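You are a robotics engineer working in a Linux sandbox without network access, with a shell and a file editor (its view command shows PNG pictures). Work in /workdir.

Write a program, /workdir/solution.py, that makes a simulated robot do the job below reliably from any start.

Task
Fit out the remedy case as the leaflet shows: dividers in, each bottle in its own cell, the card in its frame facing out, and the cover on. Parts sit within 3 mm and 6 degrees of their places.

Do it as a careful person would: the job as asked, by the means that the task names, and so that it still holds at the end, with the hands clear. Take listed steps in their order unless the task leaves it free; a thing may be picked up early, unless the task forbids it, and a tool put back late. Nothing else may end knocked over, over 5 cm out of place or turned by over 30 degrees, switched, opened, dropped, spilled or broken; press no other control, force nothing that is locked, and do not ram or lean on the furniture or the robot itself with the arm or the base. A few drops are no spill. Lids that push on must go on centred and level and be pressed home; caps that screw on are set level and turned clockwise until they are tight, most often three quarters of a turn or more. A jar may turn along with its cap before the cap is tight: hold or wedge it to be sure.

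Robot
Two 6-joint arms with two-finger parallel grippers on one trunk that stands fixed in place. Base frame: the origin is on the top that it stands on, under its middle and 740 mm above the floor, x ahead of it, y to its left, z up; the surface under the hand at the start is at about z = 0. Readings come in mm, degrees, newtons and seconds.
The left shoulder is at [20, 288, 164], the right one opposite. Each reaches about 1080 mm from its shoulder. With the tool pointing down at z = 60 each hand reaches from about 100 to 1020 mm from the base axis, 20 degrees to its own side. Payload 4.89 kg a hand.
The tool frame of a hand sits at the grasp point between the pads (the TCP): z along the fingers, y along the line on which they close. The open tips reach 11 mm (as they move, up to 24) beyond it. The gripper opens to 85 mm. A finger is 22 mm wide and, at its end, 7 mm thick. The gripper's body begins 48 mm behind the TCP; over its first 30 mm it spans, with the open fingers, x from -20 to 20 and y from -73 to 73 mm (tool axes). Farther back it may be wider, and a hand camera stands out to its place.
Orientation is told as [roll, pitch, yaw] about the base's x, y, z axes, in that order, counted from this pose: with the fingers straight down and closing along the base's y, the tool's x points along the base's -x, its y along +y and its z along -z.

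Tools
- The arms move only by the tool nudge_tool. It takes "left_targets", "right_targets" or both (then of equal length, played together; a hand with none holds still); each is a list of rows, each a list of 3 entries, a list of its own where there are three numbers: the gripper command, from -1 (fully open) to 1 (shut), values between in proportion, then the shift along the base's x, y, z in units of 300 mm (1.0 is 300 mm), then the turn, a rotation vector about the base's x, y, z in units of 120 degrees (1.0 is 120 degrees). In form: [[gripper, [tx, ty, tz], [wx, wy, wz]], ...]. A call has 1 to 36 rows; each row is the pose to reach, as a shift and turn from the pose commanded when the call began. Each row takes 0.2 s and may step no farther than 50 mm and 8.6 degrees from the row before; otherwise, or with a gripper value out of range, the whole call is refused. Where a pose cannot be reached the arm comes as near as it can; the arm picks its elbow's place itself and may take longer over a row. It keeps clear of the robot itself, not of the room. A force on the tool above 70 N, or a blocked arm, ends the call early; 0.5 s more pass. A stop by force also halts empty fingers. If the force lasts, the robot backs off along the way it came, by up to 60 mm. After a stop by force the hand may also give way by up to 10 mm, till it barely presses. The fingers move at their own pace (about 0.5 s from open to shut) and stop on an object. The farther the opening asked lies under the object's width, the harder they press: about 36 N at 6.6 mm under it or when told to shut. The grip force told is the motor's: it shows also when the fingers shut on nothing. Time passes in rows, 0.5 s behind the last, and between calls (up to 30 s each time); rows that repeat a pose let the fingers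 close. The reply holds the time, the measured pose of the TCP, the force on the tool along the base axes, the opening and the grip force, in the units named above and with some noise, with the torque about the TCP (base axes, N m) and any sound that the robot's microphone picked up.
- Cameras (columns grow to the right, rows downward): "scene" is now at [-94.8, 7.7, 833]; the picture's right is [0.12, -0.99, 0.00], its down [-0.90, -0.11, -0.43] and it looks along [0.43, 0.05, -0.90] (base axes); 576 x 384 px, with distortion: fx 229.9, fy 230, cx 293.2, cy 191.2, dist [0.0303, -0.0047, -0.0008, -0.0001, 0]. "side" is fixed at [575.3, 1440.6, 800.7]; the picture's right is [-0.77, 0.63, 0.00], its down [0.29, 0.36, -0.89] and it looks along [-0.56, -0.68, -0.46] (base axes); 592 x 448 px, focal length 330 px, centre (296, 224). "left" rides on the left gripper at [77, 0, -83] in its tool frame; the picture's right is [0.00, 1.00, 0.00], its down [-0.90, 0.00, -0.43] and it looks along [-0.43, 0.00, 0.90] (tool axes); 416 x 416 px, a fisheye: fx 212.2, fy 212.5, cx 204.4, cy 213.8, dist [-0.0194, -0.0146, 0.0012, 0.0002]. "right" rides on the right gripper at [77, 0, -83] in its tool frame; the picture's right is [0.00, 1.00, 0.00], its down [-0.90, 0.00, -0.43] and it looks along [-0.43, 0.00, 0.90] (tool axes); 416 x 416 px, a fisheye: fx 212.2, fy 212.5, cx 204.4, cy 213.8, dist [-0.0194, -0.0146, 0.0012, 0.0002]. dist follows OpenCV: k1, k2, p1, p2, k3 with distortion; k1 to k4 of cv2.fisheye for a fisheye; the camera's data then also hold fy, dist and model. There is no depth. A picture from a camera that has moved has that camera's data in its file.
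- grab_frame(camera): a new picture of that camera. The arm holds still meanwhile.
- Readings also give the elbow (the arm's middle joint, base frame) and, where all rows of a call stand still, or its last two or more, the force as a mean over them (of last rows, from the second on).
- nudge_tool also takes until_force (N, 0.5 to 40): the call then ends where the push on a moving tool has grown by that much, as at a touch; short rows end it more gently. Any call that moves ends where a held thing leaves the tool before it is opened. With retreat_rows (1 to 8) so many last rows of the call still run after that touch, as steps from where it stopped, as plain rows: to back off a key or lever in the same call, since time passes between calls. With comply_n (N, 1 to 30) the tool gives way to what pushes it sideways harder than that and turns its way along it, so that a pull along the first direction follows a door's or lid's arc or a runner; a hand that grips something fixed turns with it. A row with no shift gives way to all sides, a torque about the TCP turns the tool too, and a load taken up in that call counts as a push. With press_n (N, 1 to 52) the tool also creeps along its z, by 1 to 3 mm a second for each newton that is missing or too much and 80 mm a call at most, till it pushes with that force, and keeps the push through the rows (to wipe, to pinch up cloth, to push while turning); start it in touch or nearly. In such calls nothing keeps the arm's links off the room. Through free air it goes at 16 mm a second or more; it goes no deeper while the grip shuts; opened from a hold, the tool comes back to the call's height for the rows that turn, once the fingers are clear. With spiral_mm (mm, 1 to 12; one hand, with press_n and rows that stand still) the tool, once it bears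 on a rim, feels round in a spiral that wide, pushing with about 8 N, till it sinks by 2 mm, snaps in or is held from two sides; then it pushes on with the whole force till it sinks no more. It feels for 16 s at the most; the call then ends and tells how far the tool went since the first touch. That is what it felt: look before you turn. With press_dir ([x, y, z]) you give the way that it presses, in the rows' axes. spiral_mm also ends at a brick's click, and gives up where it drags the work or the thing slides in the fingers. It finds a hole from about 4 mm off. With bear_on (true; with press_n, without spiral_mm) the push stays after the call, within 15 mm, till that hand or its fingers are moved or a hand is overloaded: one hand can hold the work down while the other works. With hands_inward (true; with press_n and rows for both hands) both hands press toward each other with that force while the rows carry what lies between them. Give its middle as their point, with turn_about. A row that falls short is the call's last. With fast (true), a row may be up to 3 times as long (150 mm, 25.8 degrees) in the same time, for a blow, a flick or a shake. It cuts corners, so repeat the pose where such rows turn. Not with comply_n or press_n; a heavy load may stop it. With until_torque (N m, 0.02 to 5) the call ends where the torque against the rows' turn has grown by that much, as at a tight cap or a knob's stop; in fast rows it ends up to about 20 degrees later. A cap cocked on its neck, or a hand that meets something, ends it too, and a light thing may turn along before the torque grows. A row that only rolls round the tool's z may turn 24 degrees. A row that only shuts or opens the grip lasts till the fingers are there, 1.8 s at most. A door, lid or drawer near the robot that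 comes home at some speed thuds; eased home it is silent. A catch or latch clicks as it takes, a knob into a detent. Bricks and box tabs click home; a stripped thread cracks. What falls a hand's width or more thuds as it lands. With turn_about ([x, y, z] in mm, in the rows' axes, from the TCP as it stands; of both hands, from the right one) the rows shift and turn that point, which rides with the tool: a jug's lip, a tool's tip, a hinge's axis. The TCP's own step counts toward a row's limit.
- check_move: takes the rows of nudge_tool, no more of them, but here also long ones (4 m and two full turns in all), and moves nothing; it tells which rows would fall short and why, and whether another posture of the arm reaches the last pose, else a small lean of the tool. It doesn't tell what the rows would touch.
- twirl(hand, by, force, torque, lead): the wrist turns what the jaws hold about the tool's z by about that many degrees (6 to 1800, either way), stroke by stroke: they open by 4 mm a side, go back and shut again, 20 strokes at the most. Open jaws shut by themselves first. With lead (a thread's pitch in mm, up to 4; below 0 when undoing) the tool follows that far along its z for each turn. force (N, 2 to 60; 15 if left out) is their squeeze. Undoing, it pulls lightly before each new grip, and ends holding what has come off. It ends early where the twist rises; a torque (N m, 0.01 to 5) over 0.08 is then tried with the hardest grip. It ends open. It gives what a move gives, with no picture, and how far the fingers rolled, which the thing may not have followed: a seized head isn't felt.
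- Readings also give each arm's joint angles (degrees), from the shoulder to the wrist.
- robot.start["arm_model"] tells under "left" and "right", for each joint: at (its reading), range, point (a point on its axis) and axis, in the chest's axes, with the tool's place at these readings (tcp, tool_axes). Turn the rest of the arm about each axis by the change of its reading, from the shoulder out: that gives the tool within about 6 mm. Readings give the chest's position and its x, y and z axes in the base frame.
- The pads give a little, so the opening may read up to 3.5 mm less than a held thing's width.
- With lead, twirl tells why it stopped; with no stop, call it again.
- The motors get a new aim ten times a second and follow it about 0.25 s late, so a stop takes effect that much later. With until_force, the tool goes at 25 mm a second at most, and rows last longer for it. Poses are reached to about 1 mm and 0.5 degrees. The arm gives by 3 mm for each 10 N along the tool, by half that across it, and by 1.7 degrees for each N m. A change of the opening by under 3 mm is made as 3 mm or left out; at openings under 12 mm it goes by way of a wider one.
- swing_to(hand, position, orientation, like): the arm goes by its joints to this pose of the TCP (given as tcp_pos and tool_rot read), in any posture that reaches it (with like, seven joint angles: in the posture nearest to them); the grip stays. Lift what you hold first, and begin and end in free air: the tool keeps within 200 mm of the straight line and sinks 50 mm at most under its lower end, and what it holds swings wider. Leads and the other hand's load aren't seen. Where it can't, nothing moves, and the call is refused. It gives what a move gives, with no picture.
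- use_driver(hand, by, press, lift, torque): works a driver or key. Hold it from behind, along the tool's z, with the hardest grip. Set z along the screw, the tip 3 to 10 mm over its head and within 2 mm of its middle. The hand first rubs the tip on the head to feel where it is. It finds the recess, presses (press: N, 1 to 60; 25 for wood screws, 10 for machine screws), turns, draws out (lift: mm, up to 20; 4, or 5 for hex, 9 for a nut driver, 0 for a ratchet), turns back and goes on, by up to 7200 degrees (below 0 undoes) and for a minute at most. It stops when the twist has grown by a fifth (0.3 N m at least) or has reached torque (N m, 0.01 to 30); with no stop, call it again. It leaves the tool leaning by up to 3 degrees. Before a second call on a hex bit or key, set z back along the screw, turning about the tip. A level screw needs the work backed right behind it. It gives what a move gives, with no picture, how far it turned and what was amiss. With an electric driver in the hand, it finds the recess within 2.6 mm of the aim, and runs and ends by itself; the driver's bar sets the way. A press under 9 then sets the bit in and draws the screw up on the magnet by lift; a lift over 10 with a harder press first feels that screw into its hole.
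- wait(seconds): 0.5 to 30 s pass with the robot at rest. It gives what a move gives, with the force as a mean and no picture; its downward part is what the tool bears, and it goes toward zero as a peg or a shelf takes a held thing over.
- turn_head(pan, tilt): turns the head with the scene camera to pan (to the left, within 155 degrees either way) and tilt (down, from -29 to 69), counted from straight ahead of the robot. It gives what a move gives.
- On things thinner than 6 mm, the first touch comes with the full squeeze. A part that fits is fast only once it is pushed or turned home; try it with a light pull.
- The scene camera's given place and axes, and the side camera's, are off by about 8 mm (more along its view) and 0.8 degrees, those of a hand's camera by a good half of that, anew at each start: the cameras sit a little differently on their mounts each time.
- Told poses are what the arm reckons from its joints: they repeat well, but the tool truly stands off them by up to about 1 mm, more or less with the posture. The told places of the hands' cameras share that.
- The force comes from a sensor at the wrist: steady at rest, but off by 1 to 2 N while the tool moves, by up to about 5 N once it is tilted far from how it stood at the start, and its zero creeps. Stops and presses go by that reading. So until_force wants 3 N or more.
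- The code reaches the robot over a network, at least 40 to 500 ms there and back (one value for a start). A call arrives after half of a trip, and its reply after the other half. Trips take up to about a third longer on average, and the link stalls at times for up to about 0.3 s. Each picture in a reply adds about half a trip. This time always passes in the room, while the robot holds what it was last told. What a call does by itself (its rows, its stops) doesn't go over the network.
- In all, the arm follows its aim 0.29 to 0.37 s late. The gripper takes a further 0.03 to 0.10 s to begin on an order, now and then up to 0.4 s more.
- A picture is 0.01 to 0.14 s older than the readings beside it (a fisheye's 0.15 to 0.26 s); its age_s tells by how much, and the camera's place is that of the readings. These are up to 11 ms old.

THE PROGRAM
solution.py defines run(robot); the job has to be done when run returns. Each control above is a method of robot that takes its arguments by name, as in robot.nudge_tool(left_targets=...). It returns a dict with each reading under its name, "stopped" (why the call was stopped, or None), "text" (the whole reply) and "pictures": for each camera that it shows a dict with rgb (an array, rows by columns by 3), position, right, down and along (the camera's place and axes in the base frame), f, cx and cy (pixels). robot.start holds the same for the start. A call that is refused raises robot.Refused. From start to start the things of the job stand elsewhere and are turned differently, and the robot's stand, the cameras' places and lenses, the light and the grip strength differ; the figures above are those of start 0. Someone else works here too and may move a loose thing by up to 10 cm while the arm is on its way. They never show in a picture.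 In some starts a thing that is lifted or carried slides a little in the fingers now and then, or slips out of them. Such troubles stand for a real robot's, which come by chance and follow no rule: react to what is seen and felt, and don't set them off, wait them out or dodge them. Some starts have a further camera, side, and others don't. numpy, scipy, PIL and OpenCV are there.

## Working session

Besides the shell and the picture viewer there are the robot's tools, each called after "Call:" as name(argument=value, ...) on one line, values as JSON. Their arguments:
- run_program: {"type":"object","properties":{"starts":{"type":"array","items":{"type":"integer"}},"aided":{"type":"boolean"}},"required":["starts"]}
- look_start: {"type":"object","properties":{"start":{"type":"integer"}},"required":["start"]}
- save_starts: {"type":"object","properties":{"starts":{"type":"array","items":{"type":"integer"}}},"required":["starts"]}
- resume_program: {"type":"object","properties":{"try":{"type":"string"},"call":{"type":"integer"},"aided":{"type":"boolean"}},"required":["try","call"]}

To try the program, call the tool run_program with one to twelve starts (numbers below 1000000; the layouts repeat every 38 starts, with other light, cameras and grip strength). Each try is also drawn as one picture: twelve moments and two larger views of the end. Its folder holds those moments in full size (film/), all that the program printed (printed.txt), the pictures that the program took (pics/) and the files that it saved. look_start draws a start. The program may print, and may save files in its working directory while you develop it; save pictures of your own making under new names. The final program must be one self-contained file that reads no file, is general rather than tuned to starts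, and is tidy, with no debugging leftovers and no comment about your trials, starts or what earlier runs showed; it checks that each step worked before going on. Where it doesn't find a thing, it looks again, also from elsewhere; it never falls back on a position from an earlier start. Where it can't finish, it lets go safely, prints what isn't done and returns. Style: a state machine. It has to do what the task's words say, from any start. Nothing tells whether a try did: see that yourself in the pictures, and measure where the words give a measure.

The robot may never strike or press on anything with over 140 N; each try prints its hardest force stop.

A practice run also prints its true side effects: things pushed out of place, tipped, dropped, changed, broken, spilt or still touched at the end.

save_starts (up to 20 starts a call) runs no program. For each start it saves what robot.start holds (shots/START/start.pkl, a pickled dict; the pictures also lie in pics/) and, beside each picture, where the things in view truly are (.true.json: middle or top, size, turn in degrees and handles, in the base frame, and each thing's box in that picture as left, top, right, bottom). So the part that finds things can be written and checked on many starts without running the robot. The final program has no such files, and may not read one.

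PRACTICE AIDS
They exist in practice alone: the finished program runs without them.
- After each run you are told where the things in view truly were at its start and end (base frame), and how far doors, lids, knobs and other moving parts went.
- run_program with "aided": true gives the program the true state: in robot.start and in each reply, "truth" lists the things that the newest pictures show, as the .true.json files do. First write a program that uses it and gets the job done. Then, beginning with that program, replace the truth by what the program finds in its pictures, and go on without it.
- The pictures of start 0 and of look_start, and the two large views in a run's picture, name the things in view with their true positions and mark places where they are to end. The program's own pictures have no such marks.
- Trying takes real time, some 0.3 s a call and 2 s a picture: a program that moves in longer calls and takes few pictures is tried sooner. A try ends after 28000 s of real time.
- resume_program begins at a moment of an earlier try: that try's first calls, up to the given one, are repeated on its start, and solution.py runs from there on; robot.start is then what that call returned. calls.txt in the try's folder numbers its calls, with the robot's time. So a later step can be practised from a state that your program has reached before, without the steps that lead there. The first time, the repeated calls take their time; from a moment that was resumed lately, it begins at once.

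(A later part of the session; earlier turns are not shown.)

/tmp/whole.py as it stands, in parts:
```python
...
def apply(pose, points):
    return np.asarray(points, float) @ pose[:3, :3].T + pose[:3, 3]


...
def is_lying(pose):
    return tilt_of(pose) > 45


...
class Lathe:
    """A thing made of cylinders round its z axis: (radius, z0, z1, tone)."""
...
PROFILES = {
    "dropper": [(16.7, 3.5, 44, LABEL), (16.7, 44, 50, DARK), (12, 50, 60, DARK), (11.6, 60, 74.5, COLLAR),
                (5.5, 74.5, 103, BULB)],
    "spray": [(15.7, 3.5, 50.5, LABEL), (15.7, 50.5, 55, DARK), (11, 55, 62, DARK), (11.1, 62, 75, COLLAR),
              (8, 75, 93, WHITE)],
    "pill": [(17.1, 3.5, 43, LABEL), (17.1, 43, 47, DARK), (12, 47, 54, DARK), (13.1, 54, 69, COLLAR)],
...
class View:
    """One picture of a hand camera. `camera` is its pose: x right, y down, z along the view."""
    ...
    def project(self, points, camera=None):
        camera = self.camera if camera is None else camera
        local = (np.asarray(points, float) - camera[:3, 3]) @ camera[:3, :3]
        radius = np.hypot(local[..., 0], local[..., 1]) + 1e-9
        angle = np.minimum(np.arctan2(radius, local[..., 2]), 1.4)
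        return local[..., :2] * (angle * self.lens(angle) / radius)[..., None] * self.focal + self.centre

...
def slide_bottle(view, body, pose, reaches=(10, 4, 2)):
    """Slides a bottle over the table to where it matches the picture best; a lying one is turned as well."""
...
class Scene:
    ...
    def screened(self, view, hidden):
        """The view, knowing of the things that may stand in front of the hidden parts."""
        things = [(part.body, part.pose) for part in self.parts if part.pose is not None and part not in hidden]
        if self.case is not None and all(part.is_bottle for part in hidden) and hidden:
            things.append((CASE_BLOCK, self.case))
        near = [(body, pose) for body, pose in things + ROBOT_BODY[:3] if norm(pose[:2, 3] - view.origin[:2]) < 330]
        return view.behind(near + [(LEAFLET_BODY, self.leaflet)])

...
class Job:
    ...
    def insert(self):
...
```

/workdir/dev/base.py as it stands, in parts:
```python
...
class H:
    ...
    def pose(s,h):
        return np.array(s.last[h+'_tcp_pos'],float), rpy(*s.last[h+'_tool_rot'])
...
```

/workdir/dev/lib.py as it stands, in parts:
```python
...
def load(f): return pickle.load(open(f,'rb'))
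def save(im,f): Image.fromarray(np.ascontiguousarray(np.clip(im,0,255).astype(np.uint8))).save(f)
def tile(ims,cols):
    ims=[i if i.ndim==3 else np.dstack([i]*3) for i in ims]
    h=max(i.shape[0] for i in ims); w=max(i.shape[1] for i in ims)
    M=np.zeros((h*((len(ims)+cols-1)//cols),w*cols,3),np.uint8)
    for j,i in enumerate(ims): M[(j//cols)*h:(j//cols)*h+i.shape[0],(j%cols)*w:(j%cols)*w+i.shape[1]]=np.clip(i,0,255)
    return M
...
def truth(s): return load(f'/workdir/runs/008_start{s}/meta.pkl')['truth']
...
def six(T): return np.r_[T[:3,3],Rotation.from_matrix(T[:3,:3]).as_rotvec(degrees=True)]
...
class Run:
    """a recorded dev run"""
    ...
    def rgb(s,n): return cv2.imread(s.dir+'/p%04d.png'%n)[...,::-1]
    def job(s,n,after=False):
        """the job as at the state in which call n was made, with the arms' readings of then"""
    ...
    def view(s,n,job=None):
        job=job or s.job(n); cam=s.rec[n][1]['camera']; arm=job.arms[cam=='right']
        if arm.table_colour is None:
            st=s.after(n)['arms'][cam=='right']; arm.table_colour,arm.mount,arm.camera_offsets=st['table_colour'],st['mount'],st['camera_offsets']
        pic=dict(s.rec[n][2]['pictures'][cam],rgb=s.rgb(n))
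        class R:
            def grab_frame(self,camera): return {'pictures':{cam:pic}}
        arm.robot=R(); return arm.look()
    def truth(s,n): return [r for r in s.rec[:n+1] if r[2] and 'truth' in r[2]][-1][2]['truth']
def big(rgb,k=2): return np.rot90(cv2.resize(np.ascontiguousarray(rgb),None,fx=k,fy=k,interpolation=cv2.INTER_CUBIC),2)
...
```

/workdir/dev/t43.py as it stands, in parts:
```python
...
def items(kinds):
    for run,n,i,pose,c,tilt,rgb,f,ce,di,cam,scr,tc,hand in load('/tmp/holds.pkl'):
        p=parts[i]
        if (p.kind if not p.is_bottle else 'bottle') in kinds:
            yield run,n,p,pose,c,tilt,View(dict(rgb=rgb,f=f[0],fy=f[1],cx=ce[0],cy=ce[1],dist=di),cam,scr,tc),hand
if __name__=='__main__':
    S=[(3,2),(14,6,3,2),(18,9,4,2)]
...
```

View /workdir/v/a.png

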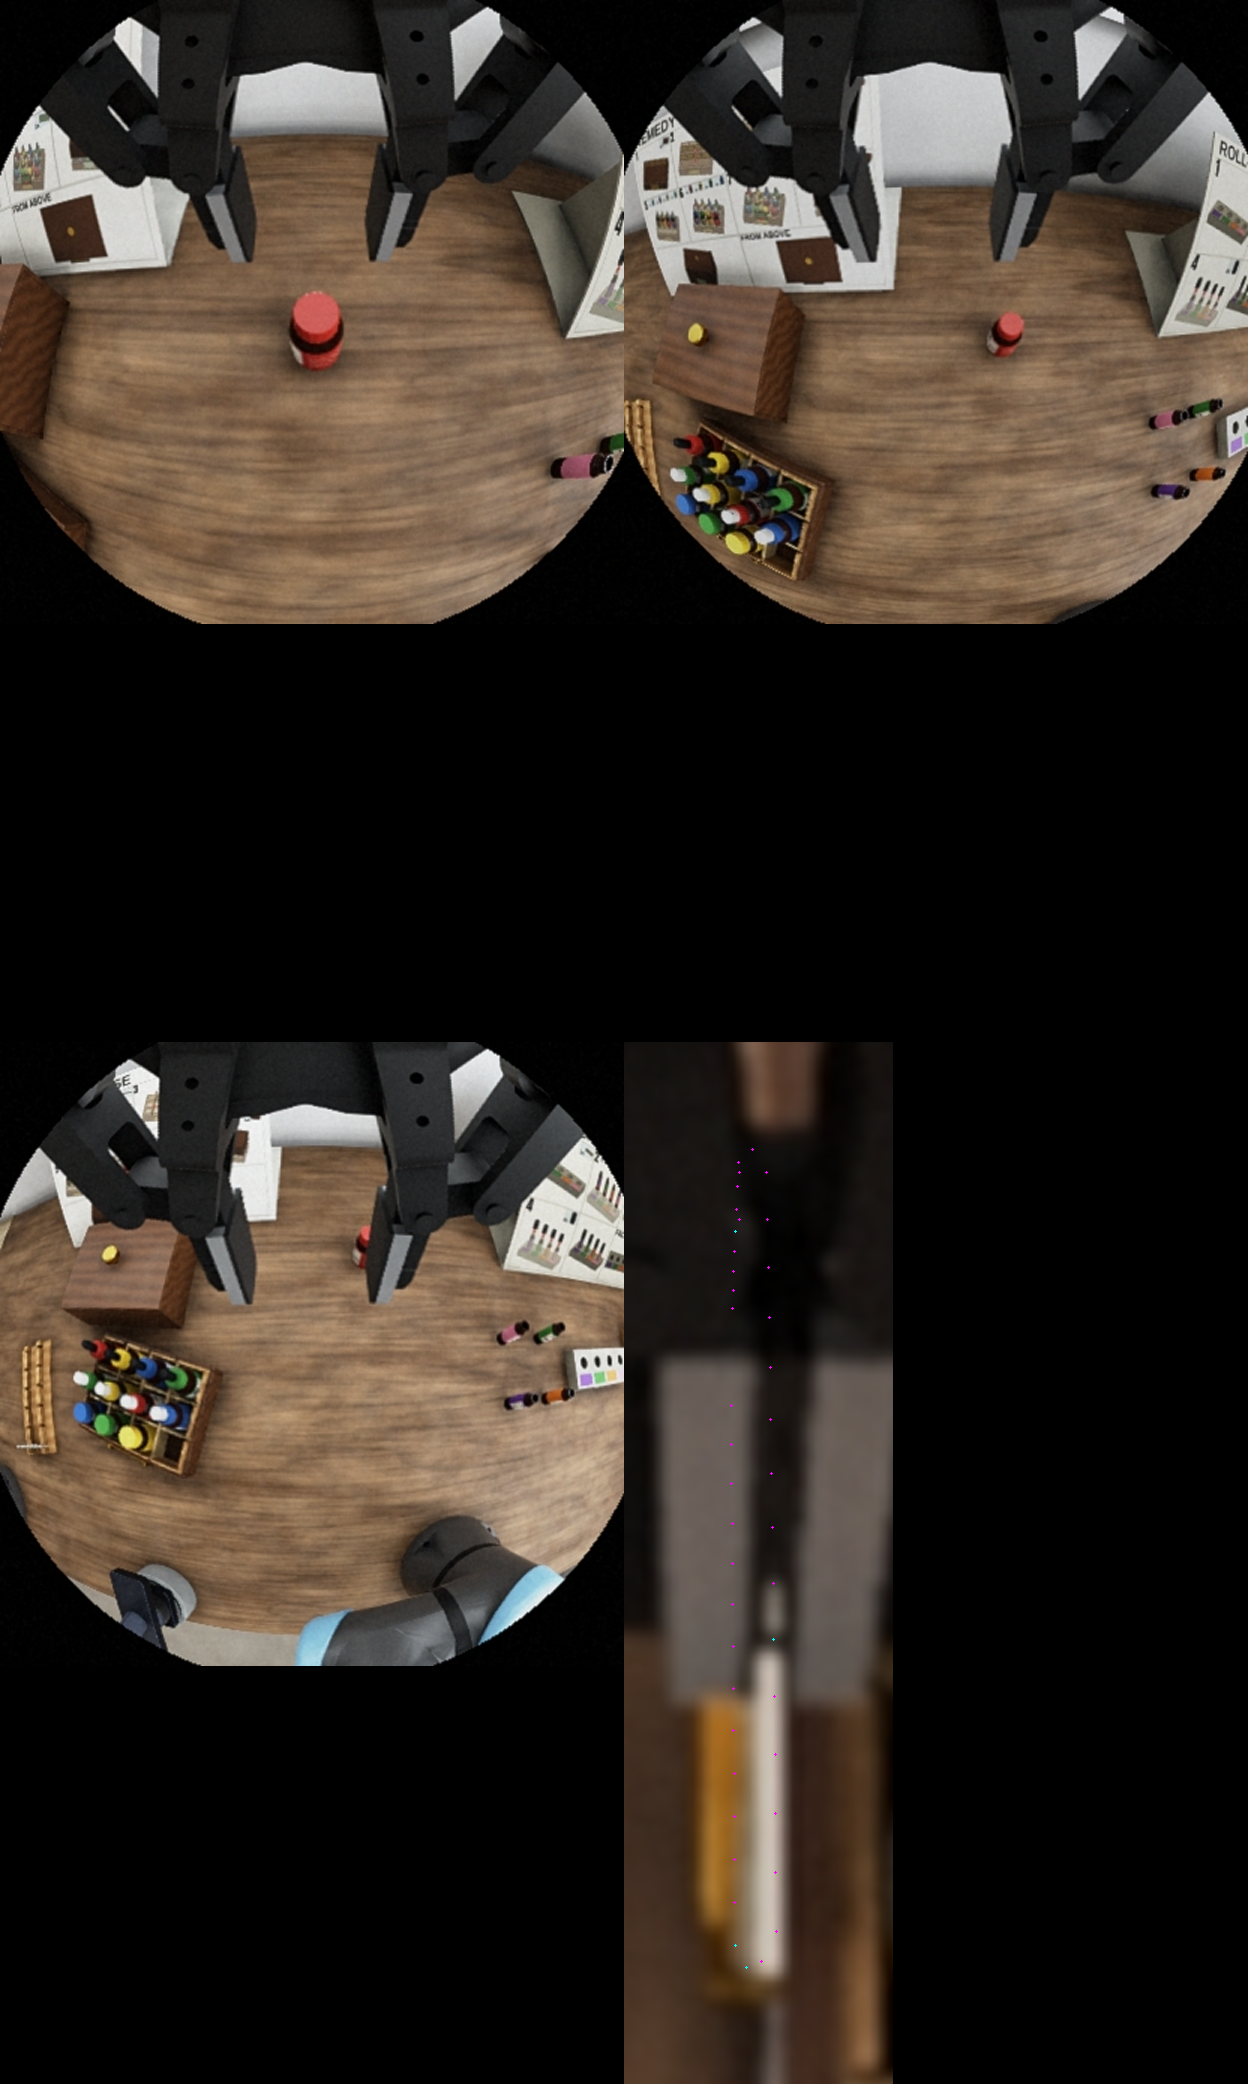

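```bash
cd /workdir && cat > /tmp/t.py <<'E'
import sys; sys.path.insert(0,'/workdir/dev')
from lib import *
r=Run('030_start47'); job=r.job(368); v=r.view(368); part=job.scene.bottles[-1]
print(job.arms[1].table_colour)
vs=job.scene.screened(v,[part])
for kind,prof in PROFILES.items():
    a,p=slide_bottle(vs,Lathe(prof,'red'),part.pose); print(kind,a,six(p))
px=v.project(apply(part.pose,[[0,0,69],[-17,0,25],[-13,0,60]])); print(px)
for q in px.astype(int): print(v.rgb[q[1],q[0]],v.layers['is red'][q[1],q[0]],v.layers['is white'][q[1],q[0]])
c=px[0].astype(int)
w=np.s_[c[1]-60:c[1]+40,c[0]-50:c[0]+50]
save(tile([big(v.rgb[w],4)]+[big(255*v.layers[k][w],4) for k in ('is red','is white','is dark')],4),'/workdir/v/a.png')
E
python3 /tmp/t.py | head -50
```

```text
[119.  92.  68.]
dropper -0.13266797569709096 [ 515.55 -304.38    0.      0.      0.      0.  ]
spray -0.24458034349524457 [ 513.54 -304.38    0.      0.      0.      0.  ]
pill 0.2177319503731744 [ 516.56 -305.33    0.      0.      0.      0.  ]
[[205.96 206.08]
 [205.72 173.57]
 [205.9  188.1 ]]
[202.  93.  88.] 0.3454574 0.0
[136.  46.  40.] 1.0 0.0
[135.  32.  25.] 1.0 0.0
```

View /workdir/v/a.png

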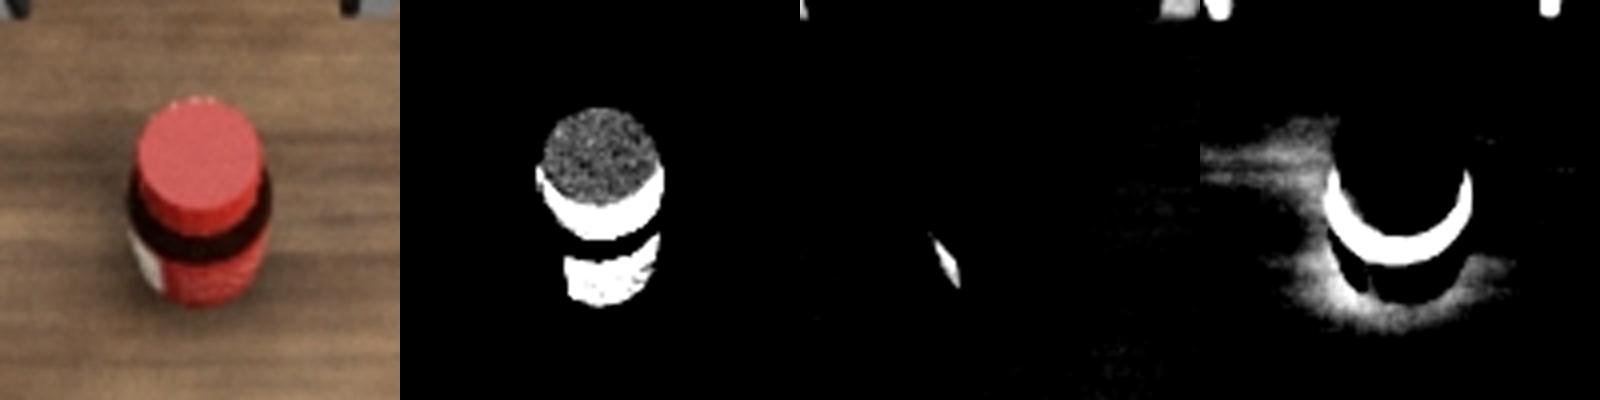

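```bash
cd /workdir && cat > dev/t55.py <<'E'
"""lowest accepted qualities per gate"""
import re,glob,collections,os
import numpy as np
G=collections.defaultdict(list)
for d in sorted(glob.glob('/workdir/runs/0[23]*')):
    f=d+'/log.txt'
    if not os.path.exists(f): continue
    state=part=''; n=0; block=collections.OrderedDict()
    def flush():
        for k,q in block.items(): G[k].append((q,os.path.basename(d),n))
        block.clear()
    for line in open(f):
        m=re.match(r'([A-Z_]{4,}) ?(.*)',line)
        if m and m[1]!='TRUTH': flush(); state,part=m[1],m[2]; continue
        m=re.match(r'#(\d+)',line)
        if m: flush(); n=int(m[1]); continue
        m=re.match(r'fit (\w+) q ([\d.]+) n (\d+)',line)
        if m:
            kind='bottle' if 'bottle' in part else 'divider' if 'divider' in part else part
            k=(m[1],state,kind); q=float(m[2]); c=int(m[3])
            if m[1]=='see_case': q*=c/(c+15)
            block[k]=max(block.get(k,0),q)
for k,v in sorted(G.items()):
    v.sort(); a=np.array([x[0] for x in v])
    print(k,len(a),np.percentile(a,[1,5,50]).round(2),' '.join('%.2f@%s#%d'%(q,r.replace('_start',':'),n) for q,r,n in v[:4]))
E
ls runs/030_start50 | grep -v png | head; python3 dev/t55.py
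```

```text
calls.txt
film
log.txt
pics
printed.txt
rec.pkl
solution.py
```

```bash
cd /workdir && cat dev/log.py; head -c 600 runs/030_start50/log.txt; cat dev/tail.py
```

```text
"""log.py RUN [from] [to] [regex]: a run's log without repeats"""
import sys,re
lines=open(f'/workdir/runs/{sys.argv[1]}/log.txt').read().split('\n')
a=int(sys.argv[2]) if len(sys.argv)>2 else 0; b=int(sys.argv[3]) if len(sys.argv)>3 else 10**6
pat=sys.argv[4] if len(sys.argv)>4 else '.'
n=0; fails=0
for l in lines:
    m=re.match(r'\s+#(\d+)',l)
    if m: n=int(m.group(1))
    if not a<=n<=b or not re.search(pat,l): continue
    if 'check fails' in l:
        fails+=1
        if fails>2: continue
        l=l[:170]
    elif fails>2: print('  (%d failed checks)'%fails); fails=0
    else: fails=0
    if 'grab_frame' in l and pat=='.': l=l.split()[0]+' pic'
    print(re.sub(r'\.0\b','',l.replace(', ',',').replace("{'until_force': ","uf").strip())[:230])
SURVEY 
  #2 3s r rows 11  pos [449.9, -286.2, 600.1] rot [0.0, -0.1, 0.0] F [0.5, -0.4, 0.3] T [0.05, 0.08, -0.01] w 85.3 
  #4 7s l rows 11  pos [329.7, 329.9, 329.7] rot [0.2, 9.8, 0.0] F [0.5, -0.2, 0.3] T [0.03, 0.04, -0.01] w 85.3 
  #5 grab_frame
  #7 10s l rows 7  pos [470.1, 329.6, 300.3] rot [0.0, 0.1, 0.0] F [-0.1, -0.8, 0.1] T [0.08, 0.0, 0.0] w 85.3 
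  #8 grab_frame
  #10 13s l rows 9  pos [469.9, 109.9, 300.3] rot [0.0, 0.1, 0.0] F [-0.8, 0.0, -0.1] T [-0.01, -0.11, 0.0] w 85.3 
  #11 grab_frame
  #13 16s l rows 7  pos [330.4, 110.3, 330.1] rot [0.0, 10.0, 0.0] F [0.5, -0.8, 0.9]

# ======================================================== development only
import pickle, sys, time, traceback, warnings
warnings.filterwarnings("ignore", "Gimbal")
_LOG = open("log.txt", "w")
_REC = []
def _log(*a):
    _LOG.write(" ".join(str(x) for x in a) + "\n"); _LOG.flush()
def _six(T):
    if T is None: return None
    return np.round(np.r_[T[:3, 3], Rotation.from_matrix(T[:3, :3]).as_euler("xyz", degrees=True)], 1).tolist()
class _Spy:
    def __init__(s, robot):
        s.r, s.start, s.Refused, s.n, s.job, s.truth = robot, robot.start, robot.Refused, 0, None, {}
        _REC.append(("start", {}, {k: v for k, v in robot.start.items() if k != "pictures"}))
    def __getattr__(s, name):
        def call(**kw):
            s.n += 1
            try:
                reply = getattr(s.r, name)(**kw)
            except s.r.Refused as e:
                _log("  #%d %s REFUSED %s" % (s.n, name, e)); _REC.append((name, kw, None)); raise
            lean = {k: v for k, v in reply.items() if k != "pictures"}
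            if reply.get("pictures"):
                lean["pictures"] = {c: {k: v for k, v in p.items() if k != "rgb"} for c, p in reply["pictures"].items()}
                for c, p in reply["pictures"].items():
                    cv2.imwrite("p%04d.png" % s.n, np.ascontiguousarray(p["rgb"][..., ::-1]))
            _REC.append((name, kw, lean))
            h = "left" if "left_targets" in kw else "right"
            if name == "nudge_tool":
                extra = {k: v for k, v in kw.items() if "targets" not in k}
                _log("  #%d %.0fs %s rows %d %s pos %s rot %s F %s T %s w %s %s" % (s.n, reply["time_s"], h[0], len(kw[h + "_targets"]), extra or "", reply[h + "_tcp_pos"], reply[h + "_tool_rot"],
                     reply[h + "_contact_force"], reply[h + "_wrist_torque"], reply[h + "_grip_width"], ("STOP " + reply["stopped"]) if reply["stopped"] else ""),
                     *["%s=%s" % (k, v) for k, v in reply.items() if "sound" in k or "heard" in k or "micro" in k])
            elif name == "check_move":
                if any("short" in k for k in reply): _log("  #%d check fails: %s" % (s.n, reply["text"][:300].replace("\n", " ")))
            else:
                _log("  #%d %s" % (s.n, name))
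            if name == "grab_frame" and "truth" in reply and s.job and s.job.holding:
                a = s.job.arm; near = min(reply["truth"], key=lambda t: norm(apply(a.pose, [0, 0, -30]) - t["centre"]))
                if norm(apply(inv(a.pose), near["centre"])[:2]) < 25: _log("     held", near["name"][:14], np.round(apply(inv(a.pose), near["centre"]), 1).tolist(), "tilt", near["tilt"])
            if "truth" in reply:
                for i, t in enumerate(reply["truth"]):
                    if "divider" in t["name"]: continue
                    old = s.truth.get(t["name"])
                    own = s.job and s.job.holding and norm(s.job.arm.pose[:2, 3] - t["centre"][:2]) < 40 and t["centre"][2] > 30 and "case" not in t["name"]
                    if old and not own and norm(np.subtract(old["centre"], t["centre"])) > 1.8:
                        _log("     TRUTH %s %s yaw %s -> %s yaw %s tilt %s" % (t["name"], old["centre"], old["yaw"], t["centre"], t["yaw"], t["tilt"]))
                    s.truth[t["name"]] = t
            return reply
        return call
_fit_model = fit_model
def fit_model(views, models, pose, *a, **k):
    fit = _fit_model(views, models, pose, *a, **k)
    f = sys._getframe(1)
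    while f.f_code.co_name in ("<listcomp>", "best_fit", "fit_case", "<genexpr>"): f = f.f_back
    _log("     fit %s q %.2f n %d at %s moved %s" % (f.f_code.co_name, fit.quality, fit.count, _six(fit.pose), _six(inv(pose) @ fit.pose)))
    return fit
def _trace(name):
    inner = getattr(Job, name)
    def outer(self):
        t = time.process_time()
        _log("%s %s" % (name.upper(), self.part.name if self.part and name != "choose" else ""))
        _STATES.append((self.arm.robot.n, name, pickle.dumps(_state(self))))
        step = inner(self)
        if time.process_time() - t > 6: _log("     cpu %.1f" % (time.process_time() - t))
        if name == "check" and STOP_AFTER and self.part.name == STOP_AFTER: return Step.DONE
        return step
    setattr(Job, name, outer)
_STATES = []
def _state(job):
    sc = job.scene
    return dict(parts=[{k: v for k, v in vars(p).items() if k not in ("looks", "body", "boxes")} for p in sc.parts],
                scene={k: v for k, v in vars(sc).items() if k not in ("parts", "card", "cover", "bottles")},
                arms=[{k: v for k, v in vars(a).items() if k != "robot"} for a in job.arms], arm=job.arms.index(job.arm),
                part=sc.parts.index(job.part) if job.part else None,
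                job={k: v for k, v in vars(job).items() if k not in ("arms", "arm", "scene", "part")})
def _restore(job, st):
    for p, d in zip(job.scene.parts, st["parts"]): vars(p).update({k: v for k, v in d.items() if k in ("pose", "fitted", "tries", "in_rack", "origin") or k not in vars(p)})
    vars(job.scene).update(st["scene"])
    for a, d in zip(job.arms, st["arms"]): vars(a).update(d)
    job.arm = job.arms[st["arm"]]; job.part = job.scene.parts[st["part"]] if st["part"] is not None else None
    vars(job).update(st["job"])
for _s in Step:
    if _s is not Step.DONE: _trace(_s.name.lower())
STOP_AFTER = None
RESUME = None
#OPTIONS
def run(robot):
    t0 = time.time(); job = None
    if RESUME:
        n, name, blob = RESUME
        robot.start.update({k: v for k, v in RESUME_START.items() if k not in robot.start})
    spy = _Spy(robot)
    try:
        job = spy.job = Job(spy)
        if RESUME:
            spy.n = n; _restore(job, pickle.loads(blob)); step = Step[name.upper()]
            while step is not Step.DONE: step = getattr(job, step.name.lower())()
        else:
            job.run()
    except Exception:
        _log(traceback.format_exc()); print(traceback.format_exc()[-600:])
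    pickle.dump((_REC, _STATES), open("rec.pkl", "wb"))
    print("calls", spy.n, "real %.0f cpu %.0f" % (time.time() - t0, time.process_time()), "tries", "".join(str(min(p.tries, 9)) for p in job.scene.parts))
```

```bash
cd /workdir && sed -i "s/    for line in open(f):/    for line in map(str.strip,open(f)):/" dev/t55.py && python3 dev/t55.py
```

```text
('calibrate', 'SURVEY', '') 154 [0.94 0.94 0.96] 0.93@020:32#48 0.93@026:36#48 0.94@020:21#37 0.94@020:30#37
('find_cover', 'APPROACH', 'cover') 57 [0.37 0.4  0.51] 0.35@025:24#694 0.38@030:53#438 0.39@029:14#436 0.40@025:1#692
('find_cover', 'SEARCH', 'cover') 7 [0.51 0.51 0.69] 0.51@029:2#550 0.52@020:17#480 0.68@023:33#692 0.69@026:20#754
('find_cover', 'SURVEY', '') 77 [0.46 0.47 0.59] 0.44@030:49#48 0.46@025:2#48 0.46@025:36#48 0.47@021:36#48
('offset_in_case', 'CHECK', 'bottle') 676 [0.52 0.58 0.77] 0.40@030:44#192 0.44@021:2#193 0.44@030:47#190 0.47@030:42#190
('offset_in_case', 'CHECK', 'divider') 358 [0.87 0.9  0.96] 0.68@030:50#102 0.86@024:22#331 0.86@024:5#325 0.87@021:3#195
('offset_in_case', 'INSPECT', 'card') 65 [0.7  0.72 0.82] 0.69@029:14#388 0.70@021:2#437 0.70@029:2#446 0.72@021:35#389
('see_bottle', 'APPROACH', 'bottle') 825 [0.38 0.48 0.76] 0.21@026:21#557 0.22@026:21#548 0.23@026:21#535 0.25@026:21#566
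('see_case', 'CARRY', 'bottle') 679 [0.66 0.71 0.83] 0.59@026:30#671 0.63@026:30#694 0.64@029:2#435 0.64@030:53#384
('see_case', 'CARRY', 'card') 62 [0.67 0.67 0.74] 0.66@021:35#401 0.67@029:20#473 0.67@020:17#426 0.67@020:15#558
('see_case', 'CARRY', 'cover') 47 [0.47 0.61 0.73] 0.37@026:20#768 0.59@029:2#562 0.61@029:2#495 0.62@021:21#469
('see_case', 'CARRY', 'divider') 413 [0.77 0.83 0.89] 0.37@030:50#132 0.76@030:50#344 0.76@024:22#101 0.77@030:50#200
('see_case', 'CHECK', 'bottle') 676 [0.66 0.7  0.82] 0.60@026:30#699 0.61@026:30#676 0.64@020:30#379 0.64@029:20#445
('see_case', 'CHECK', 'card') 44 [0.43 0.5  0.65] 0.42@023:31#657 0.44@023:34#669 0.50@029:20#490 0.51@026:20#687
('see_case', 'CHECK', 'divider') 358 [0.78 0.81 0.86] 0.77@025:30#153 0.77@024:22#114 0.78@030:61#151 0.78@026:20#186
('see_case', 'INSERT', 'card') 52 [0.54 0.58 0.66] 0.53@029:3#586 0.55@025:3#778 0.57@023:31#638 0.58@030:44#434
('see_case', 'INSERT', 'divider') 404 [0.64 0.74 0.82] 0.60@024:5#387 0.61@030:50#295 0.63@030:50#259 0.63@030:50#349
('see_case', 'INSPECT', 'card') 65 [0.7  0.72 0.81] 0.69@023:14#618 0.70@029:20#451 0.71@029:14#388 0.72@026:30#642
('see_case', 'SEARCH', 'bottle') 204 [0.59 0.62 0.76] 0.53@026:2#711 0.55@026:2#683 0.59@023:2#652 0.60@023:2#596
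('see_case', 'SEARCH', 'card') 31 [0.57 0.62 0.69] 0.55@021:2#921 0.62@020:30#589 0.62@020:30#673 0.62@020:30#421
('see_case', 'SEARCH', 'cover') 7 [0.56 0.56 0.67] 0.56@029:2#550 0.58@020:17#480 0.65@026:20#754 0.67@026:20#803
('see_case', 'SEARCH', 'divider') 99 [0.62 0.63 0.78] 0.62@025:2#189 0.62@025:2#357 0.62@025:2#441 0.62@025:2#385
('see_hold', 'GRASP', 'bottle') 801 [0.16 0.31 0.56] 0.01@030:47#285 0.08@029:2#241 0.10@020:28#181 0.12@026:2#241
('see_hold', 'GRASP', 'card') 51 [0.32 0.5  0.73] 0.19@030:61#550 0.44@026:24#594 0.50@020:28#418 0.50@030:42#404
('see_hold', 'GRASP', 'cover') 51 [0.31 0.34 0.48] 0.29@020:17#451 0.33@025:24#702 0.34@020:25#426 0.35@021:18#471
('see_hold', 'GRASP', 'divider') 427 [0.57 0.65 0.82] 0.51@024:22#122 0.57@024:22#97 0.57@024:22#194 0.57@024:22#267
('see_hold', 'INSERT', 'card') 62 [0.15 0.21 0.59] 0.11@030:61#595 0.17@030:61#631 0.18@030:61#577 0.21@030:61#568
('see_hold', 'INSERT', 'cover') 46 [0.23 0.4  0.5 ] 0.22@029:2#499 0.24@026:20#707 0.39@030:44#462 0.43@021:21#473
('see_hold', 'INSERT', 'divider') 404 [0.58 0.66 0.81] 0.53@024:22#176 0.54@024:22#395 0.56@021:36#115 0.57@021:36#165
('see_part', 'APPROACH', 'card') 52 [0.72 0.78 0.88] 0.71@023:14#675 0.72@030:42#400 0.77@025:24#665 0.78@029:24#409
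('see_part', 'APPROACH', 'divider') 461 [0.31 0.56 1.  ] 0.29@030:55#266 0.30@030:55#152 0.30@030:55#304 0.31@030:55#342
('see_rack', 'APPROACH', 'card') 52 [0.78 0.85 0.94] 0.75@023:14#675 0.80@030:42#400 0.84@025:24#665 0.86@030:61#546
('see_rack', 'APPROACH', 'divider') 461 [0.6  0.68 0.95] 0.42@030:50#106 0.54@030:50#77 0.58@023:31#102 0.59@024:14#380
('see_rack', 'SEARCH', 'card') 30 [0.71 0.75 0.79] 0.70@023:31#615 0.75@026:23#953 0.76@020:30#631 0.76@020:30#715
('see_rack', 'SEARCH', 'divider') 92 [0.25 0.26 0.77] 0.24@025:2#441 0.25@025:2#273 0.25@025:2#357 0.25@025:2#385
('see_rack', 'SURVEY', '') 77 [0.68 0.71 0.88] 0.65@030:49#48 0.69@023:2#48 0.70@025:2#48 0.71@020:25#48
('survey', 'SURVEY', '') 78 [0.31 0.35 0.48] 0.23@021:31#28 0.33@030:47#28 0.35@023:2#28 0.35@025:2#28
```

```bash
cd /workdir && cat > dev/t56.py <<'E'
"""collects close views of bottles: (run, call, use, colour, kind, picture, camera, screens, table colour, pose)"""
from lib import *
out=[]
for d in sorted(glob.glob('/workdir/runs/0[23]*')):
    name=os.path.basename(d)
    if name[:3] in ('022','027','028'): continue
    try: r=Run(name)
    except Exception: continue
    if 'left_tcp_pos' not in r.rec[0][2] or r.states[0][0]!=0: continue
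    for i,(n,step,blob) in enumerate(r.states[:-1]):
        if step not in ('approach','check'): continue
        st=pickle.loads(blob); k=st['part']
        if not 5<=k<=16: continue
        end=r.states[i+1][0]
        pics=[m for m in range(n+1,end+1) if r.rec[m][0]=='grab_frame']
        if not pics: continue
        m=pics[0]
        try: job=r.job(m); v=r.view(m,job)
        except Exception as e: continue
        part=job.scene.parts[k]
        if part.pose is None or is_lying(part.pose): continue
        ts=[t for t in r.truth(m) if 'bottle' in t['name'] and norm(np.array(t['centre'][:2])-part.pose[:2,3])<6]
        if step=='approach' and not ts and r.states[i+1][1]!='grasp' and name!='030_start47': continue
        v=job.scene.screened(v,[part])
        cam=r.rec[m][1]['camera']
        out.append(dict(run=name,n=m,use=step,colour=part.colour,kind=part.kind,pic=r.rec[m][2]['pictures'][cam],camera=v.camera,screens=v.screens,table=job.arms[cam=='right'].table_colour,pose=part.pose))
pickle.dump(out,open('/tmp/close.pkl','wb')); print(len(out))
E
cd dev && time python3 t56.py; cat > t57.py <<'E'
from lib import *
import collections
D=load('/tmp/close.pkl')
def mk(e): return View(dict(e['pic'],rgb=cv2.imread('/workdir/runs/%s/p%04d.png'%(e['run'],e['n']))[...,::-1]),e['camera'],e['screens'],e['table'])
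def score(e):
    v=mk(e)
    if e['use']=='check': return slide_bottle(v,Lathe(PROFILES[e['kind']],e['colour']),e['pose'],(5,2))[0],0
    a={k:slide_bottle(v,Lathe(p,e['colour']),e['pose'])[0] for k,p in PROFILES.items()}
    return a.pop(e['kind']),max(a.values())
if __name__=='__main__':
    from multiprocessing import Pool
    R=Pool(2).map(score,D,20); pickle.dump(R,open('/tmp/close_scores.pkl','wb'))
    G=collections.defaultdict(list)
    for e,(a,b) in zip(D,R): G[e['use'],e['colour'],e['kind']].append((a,a-b,e['run'].replace('_start',':'),e['n']))
    for k,v in sorted(G.items()):
        v.sort(); a=np.array([x[:2] for x in v])
        print(k,len(v),np.percentile(a[:,0],[5,50]).round(2),'margin %.2f'%a[:,1].min(),' '.join('%.2f@%s#%d'%(q,r,n) for q,_,r,n in v[:3]))
E
time python3 t57.py
```

```text
1461
('approach', 'blue', 'dropper') 62 [0.93 1.  ] margin 0.30 0.84@023:34#258 0.93@021:18#213 0.93@020:29#405
('approach', 'blue', 'pill') 56 [0.77 0.85] margin 0.29 0.69@020:25#315 0.71@020:29#507 0.75@021:2#367
('approach', 'blue', 'spray') 56 [0.87 0.96] margin 0.54 0.72@020:17#304 0.81@020:32#313 0.82@030:42#300
('approach', 'green', 'dropper') 70 [0.87 1.02] margin 0.29 0.84@020:15#343 0.85@029:16#230 0.87@020:32#245
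('approach', 'green', 'pill') 75 [0.39 0.86] margin 0.22 0.36@026:21#566 0.37@026:21#575 0.37@026:21#557
('approach', 'green', 'spray') 57 [0.9  0.97] margin 0.64 0.89@020:19#246 0.90@021:18#247 0.90@020:25#247
('approach', 'red', 'dropper') 75 [0.8  0.97] margin 0.37 0.76@020:28#177 0.77@030:47#177 0.78@026:30#179
('approach', 'red', 'pill') 65 [0.23 0.76] margin 0.08 0.20@030:47#428 0.21@030:47#604 0.22@030:47#368
('approach', 'red', 'spray') 68 [0.7  0.81] margin 0.33 0.63@021:18#286 0.67@020:27#285 0.68@025:3#566
('approach', 'yellow', 'dropper') 78 [0.84 0.97] margin 0.24 0.80@020:32#209 0.81@020:28#194 0.82@029:16#194
('approach', 'yellow', 'pill') 61 [0.52 0.79] margin 0.15 0.51@026:2#740 0.51@026:2#768 0.52@026:2#726
('approach', 'yellow', 'spray') 62 [0.77 0.87] margin 0.51 0.65@020:27#268 0.72@021:18#269 0.76@020:25#264
('check', 'blue', 'dropper') 60 [1.   1.09] margin 0.98 0.98@020:29#418 0.99@020:19#225 0.99@026:36#339
('check', 'blue', 'pill') 54 [0.81 0.86] margin 0.80 0.80@023:14#496 0.80@029:14#331 0.81@026:2#524
('check', 'blue', 'spray') 55 [0.83 0.96] margin 0.77 0.77@029:16#315 0.82@025:3#596 0.82@021:3#334
('check', 'green', 'dropper') 62 [0.94 1.1 ] margin 0.91 0.91@030:53#253 0.93@020:15#356 0.93@021:36#345
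('check', 'green', 'pill') 51 [0.82 0.86] margin 0.79 0.79@029:23#380 0.80@023:31#525 0.82@025:3#712
('check', 'green', 'spray') 56 [0.9  0.98] margin 0.82 0.82@021:35#261 0.86@030:61#268 0.88@021:18#260
('check', 'red', 'dropper') 64 [1.02 1.06] margin 0.90 0.90@023:31#233 1.00@020:15#215 1.01@030:47#190
('check', 'red', 'pill') 58 [0.76 0.8 ] margin 0.74 0.74@021:18#424 0.75@021:18#384 0.76@023:33#561
('check', 'red', 'spray') 56 [0.74 0.83] margin 0.71 0.71@021:18#299 0.73@026:16#427 0.73@021:35#295
('check', 'yellow', 'dropper') 53 [0.93 1.03] margin 0.84 0.84@021:37#207 0.88@020:32#222 0.92@020:28#207
('check', 'yellow', 'pill') 52 [0.74 0.78] margin 0.73 0.73@023:14#595 0.74@023:33#544 0.74@029:3#541
('check', 'yellow', 'spray') 55 [0.73 0.84] margin 0.71 0.71@026:30#322 0.72@026:16#329 0.72@030:45#282
real	0m51.845s
user	0m49.027s
sys	0m1.953s

real	1m48.557s
user	3m31.529s
sys	0m0.647s
```

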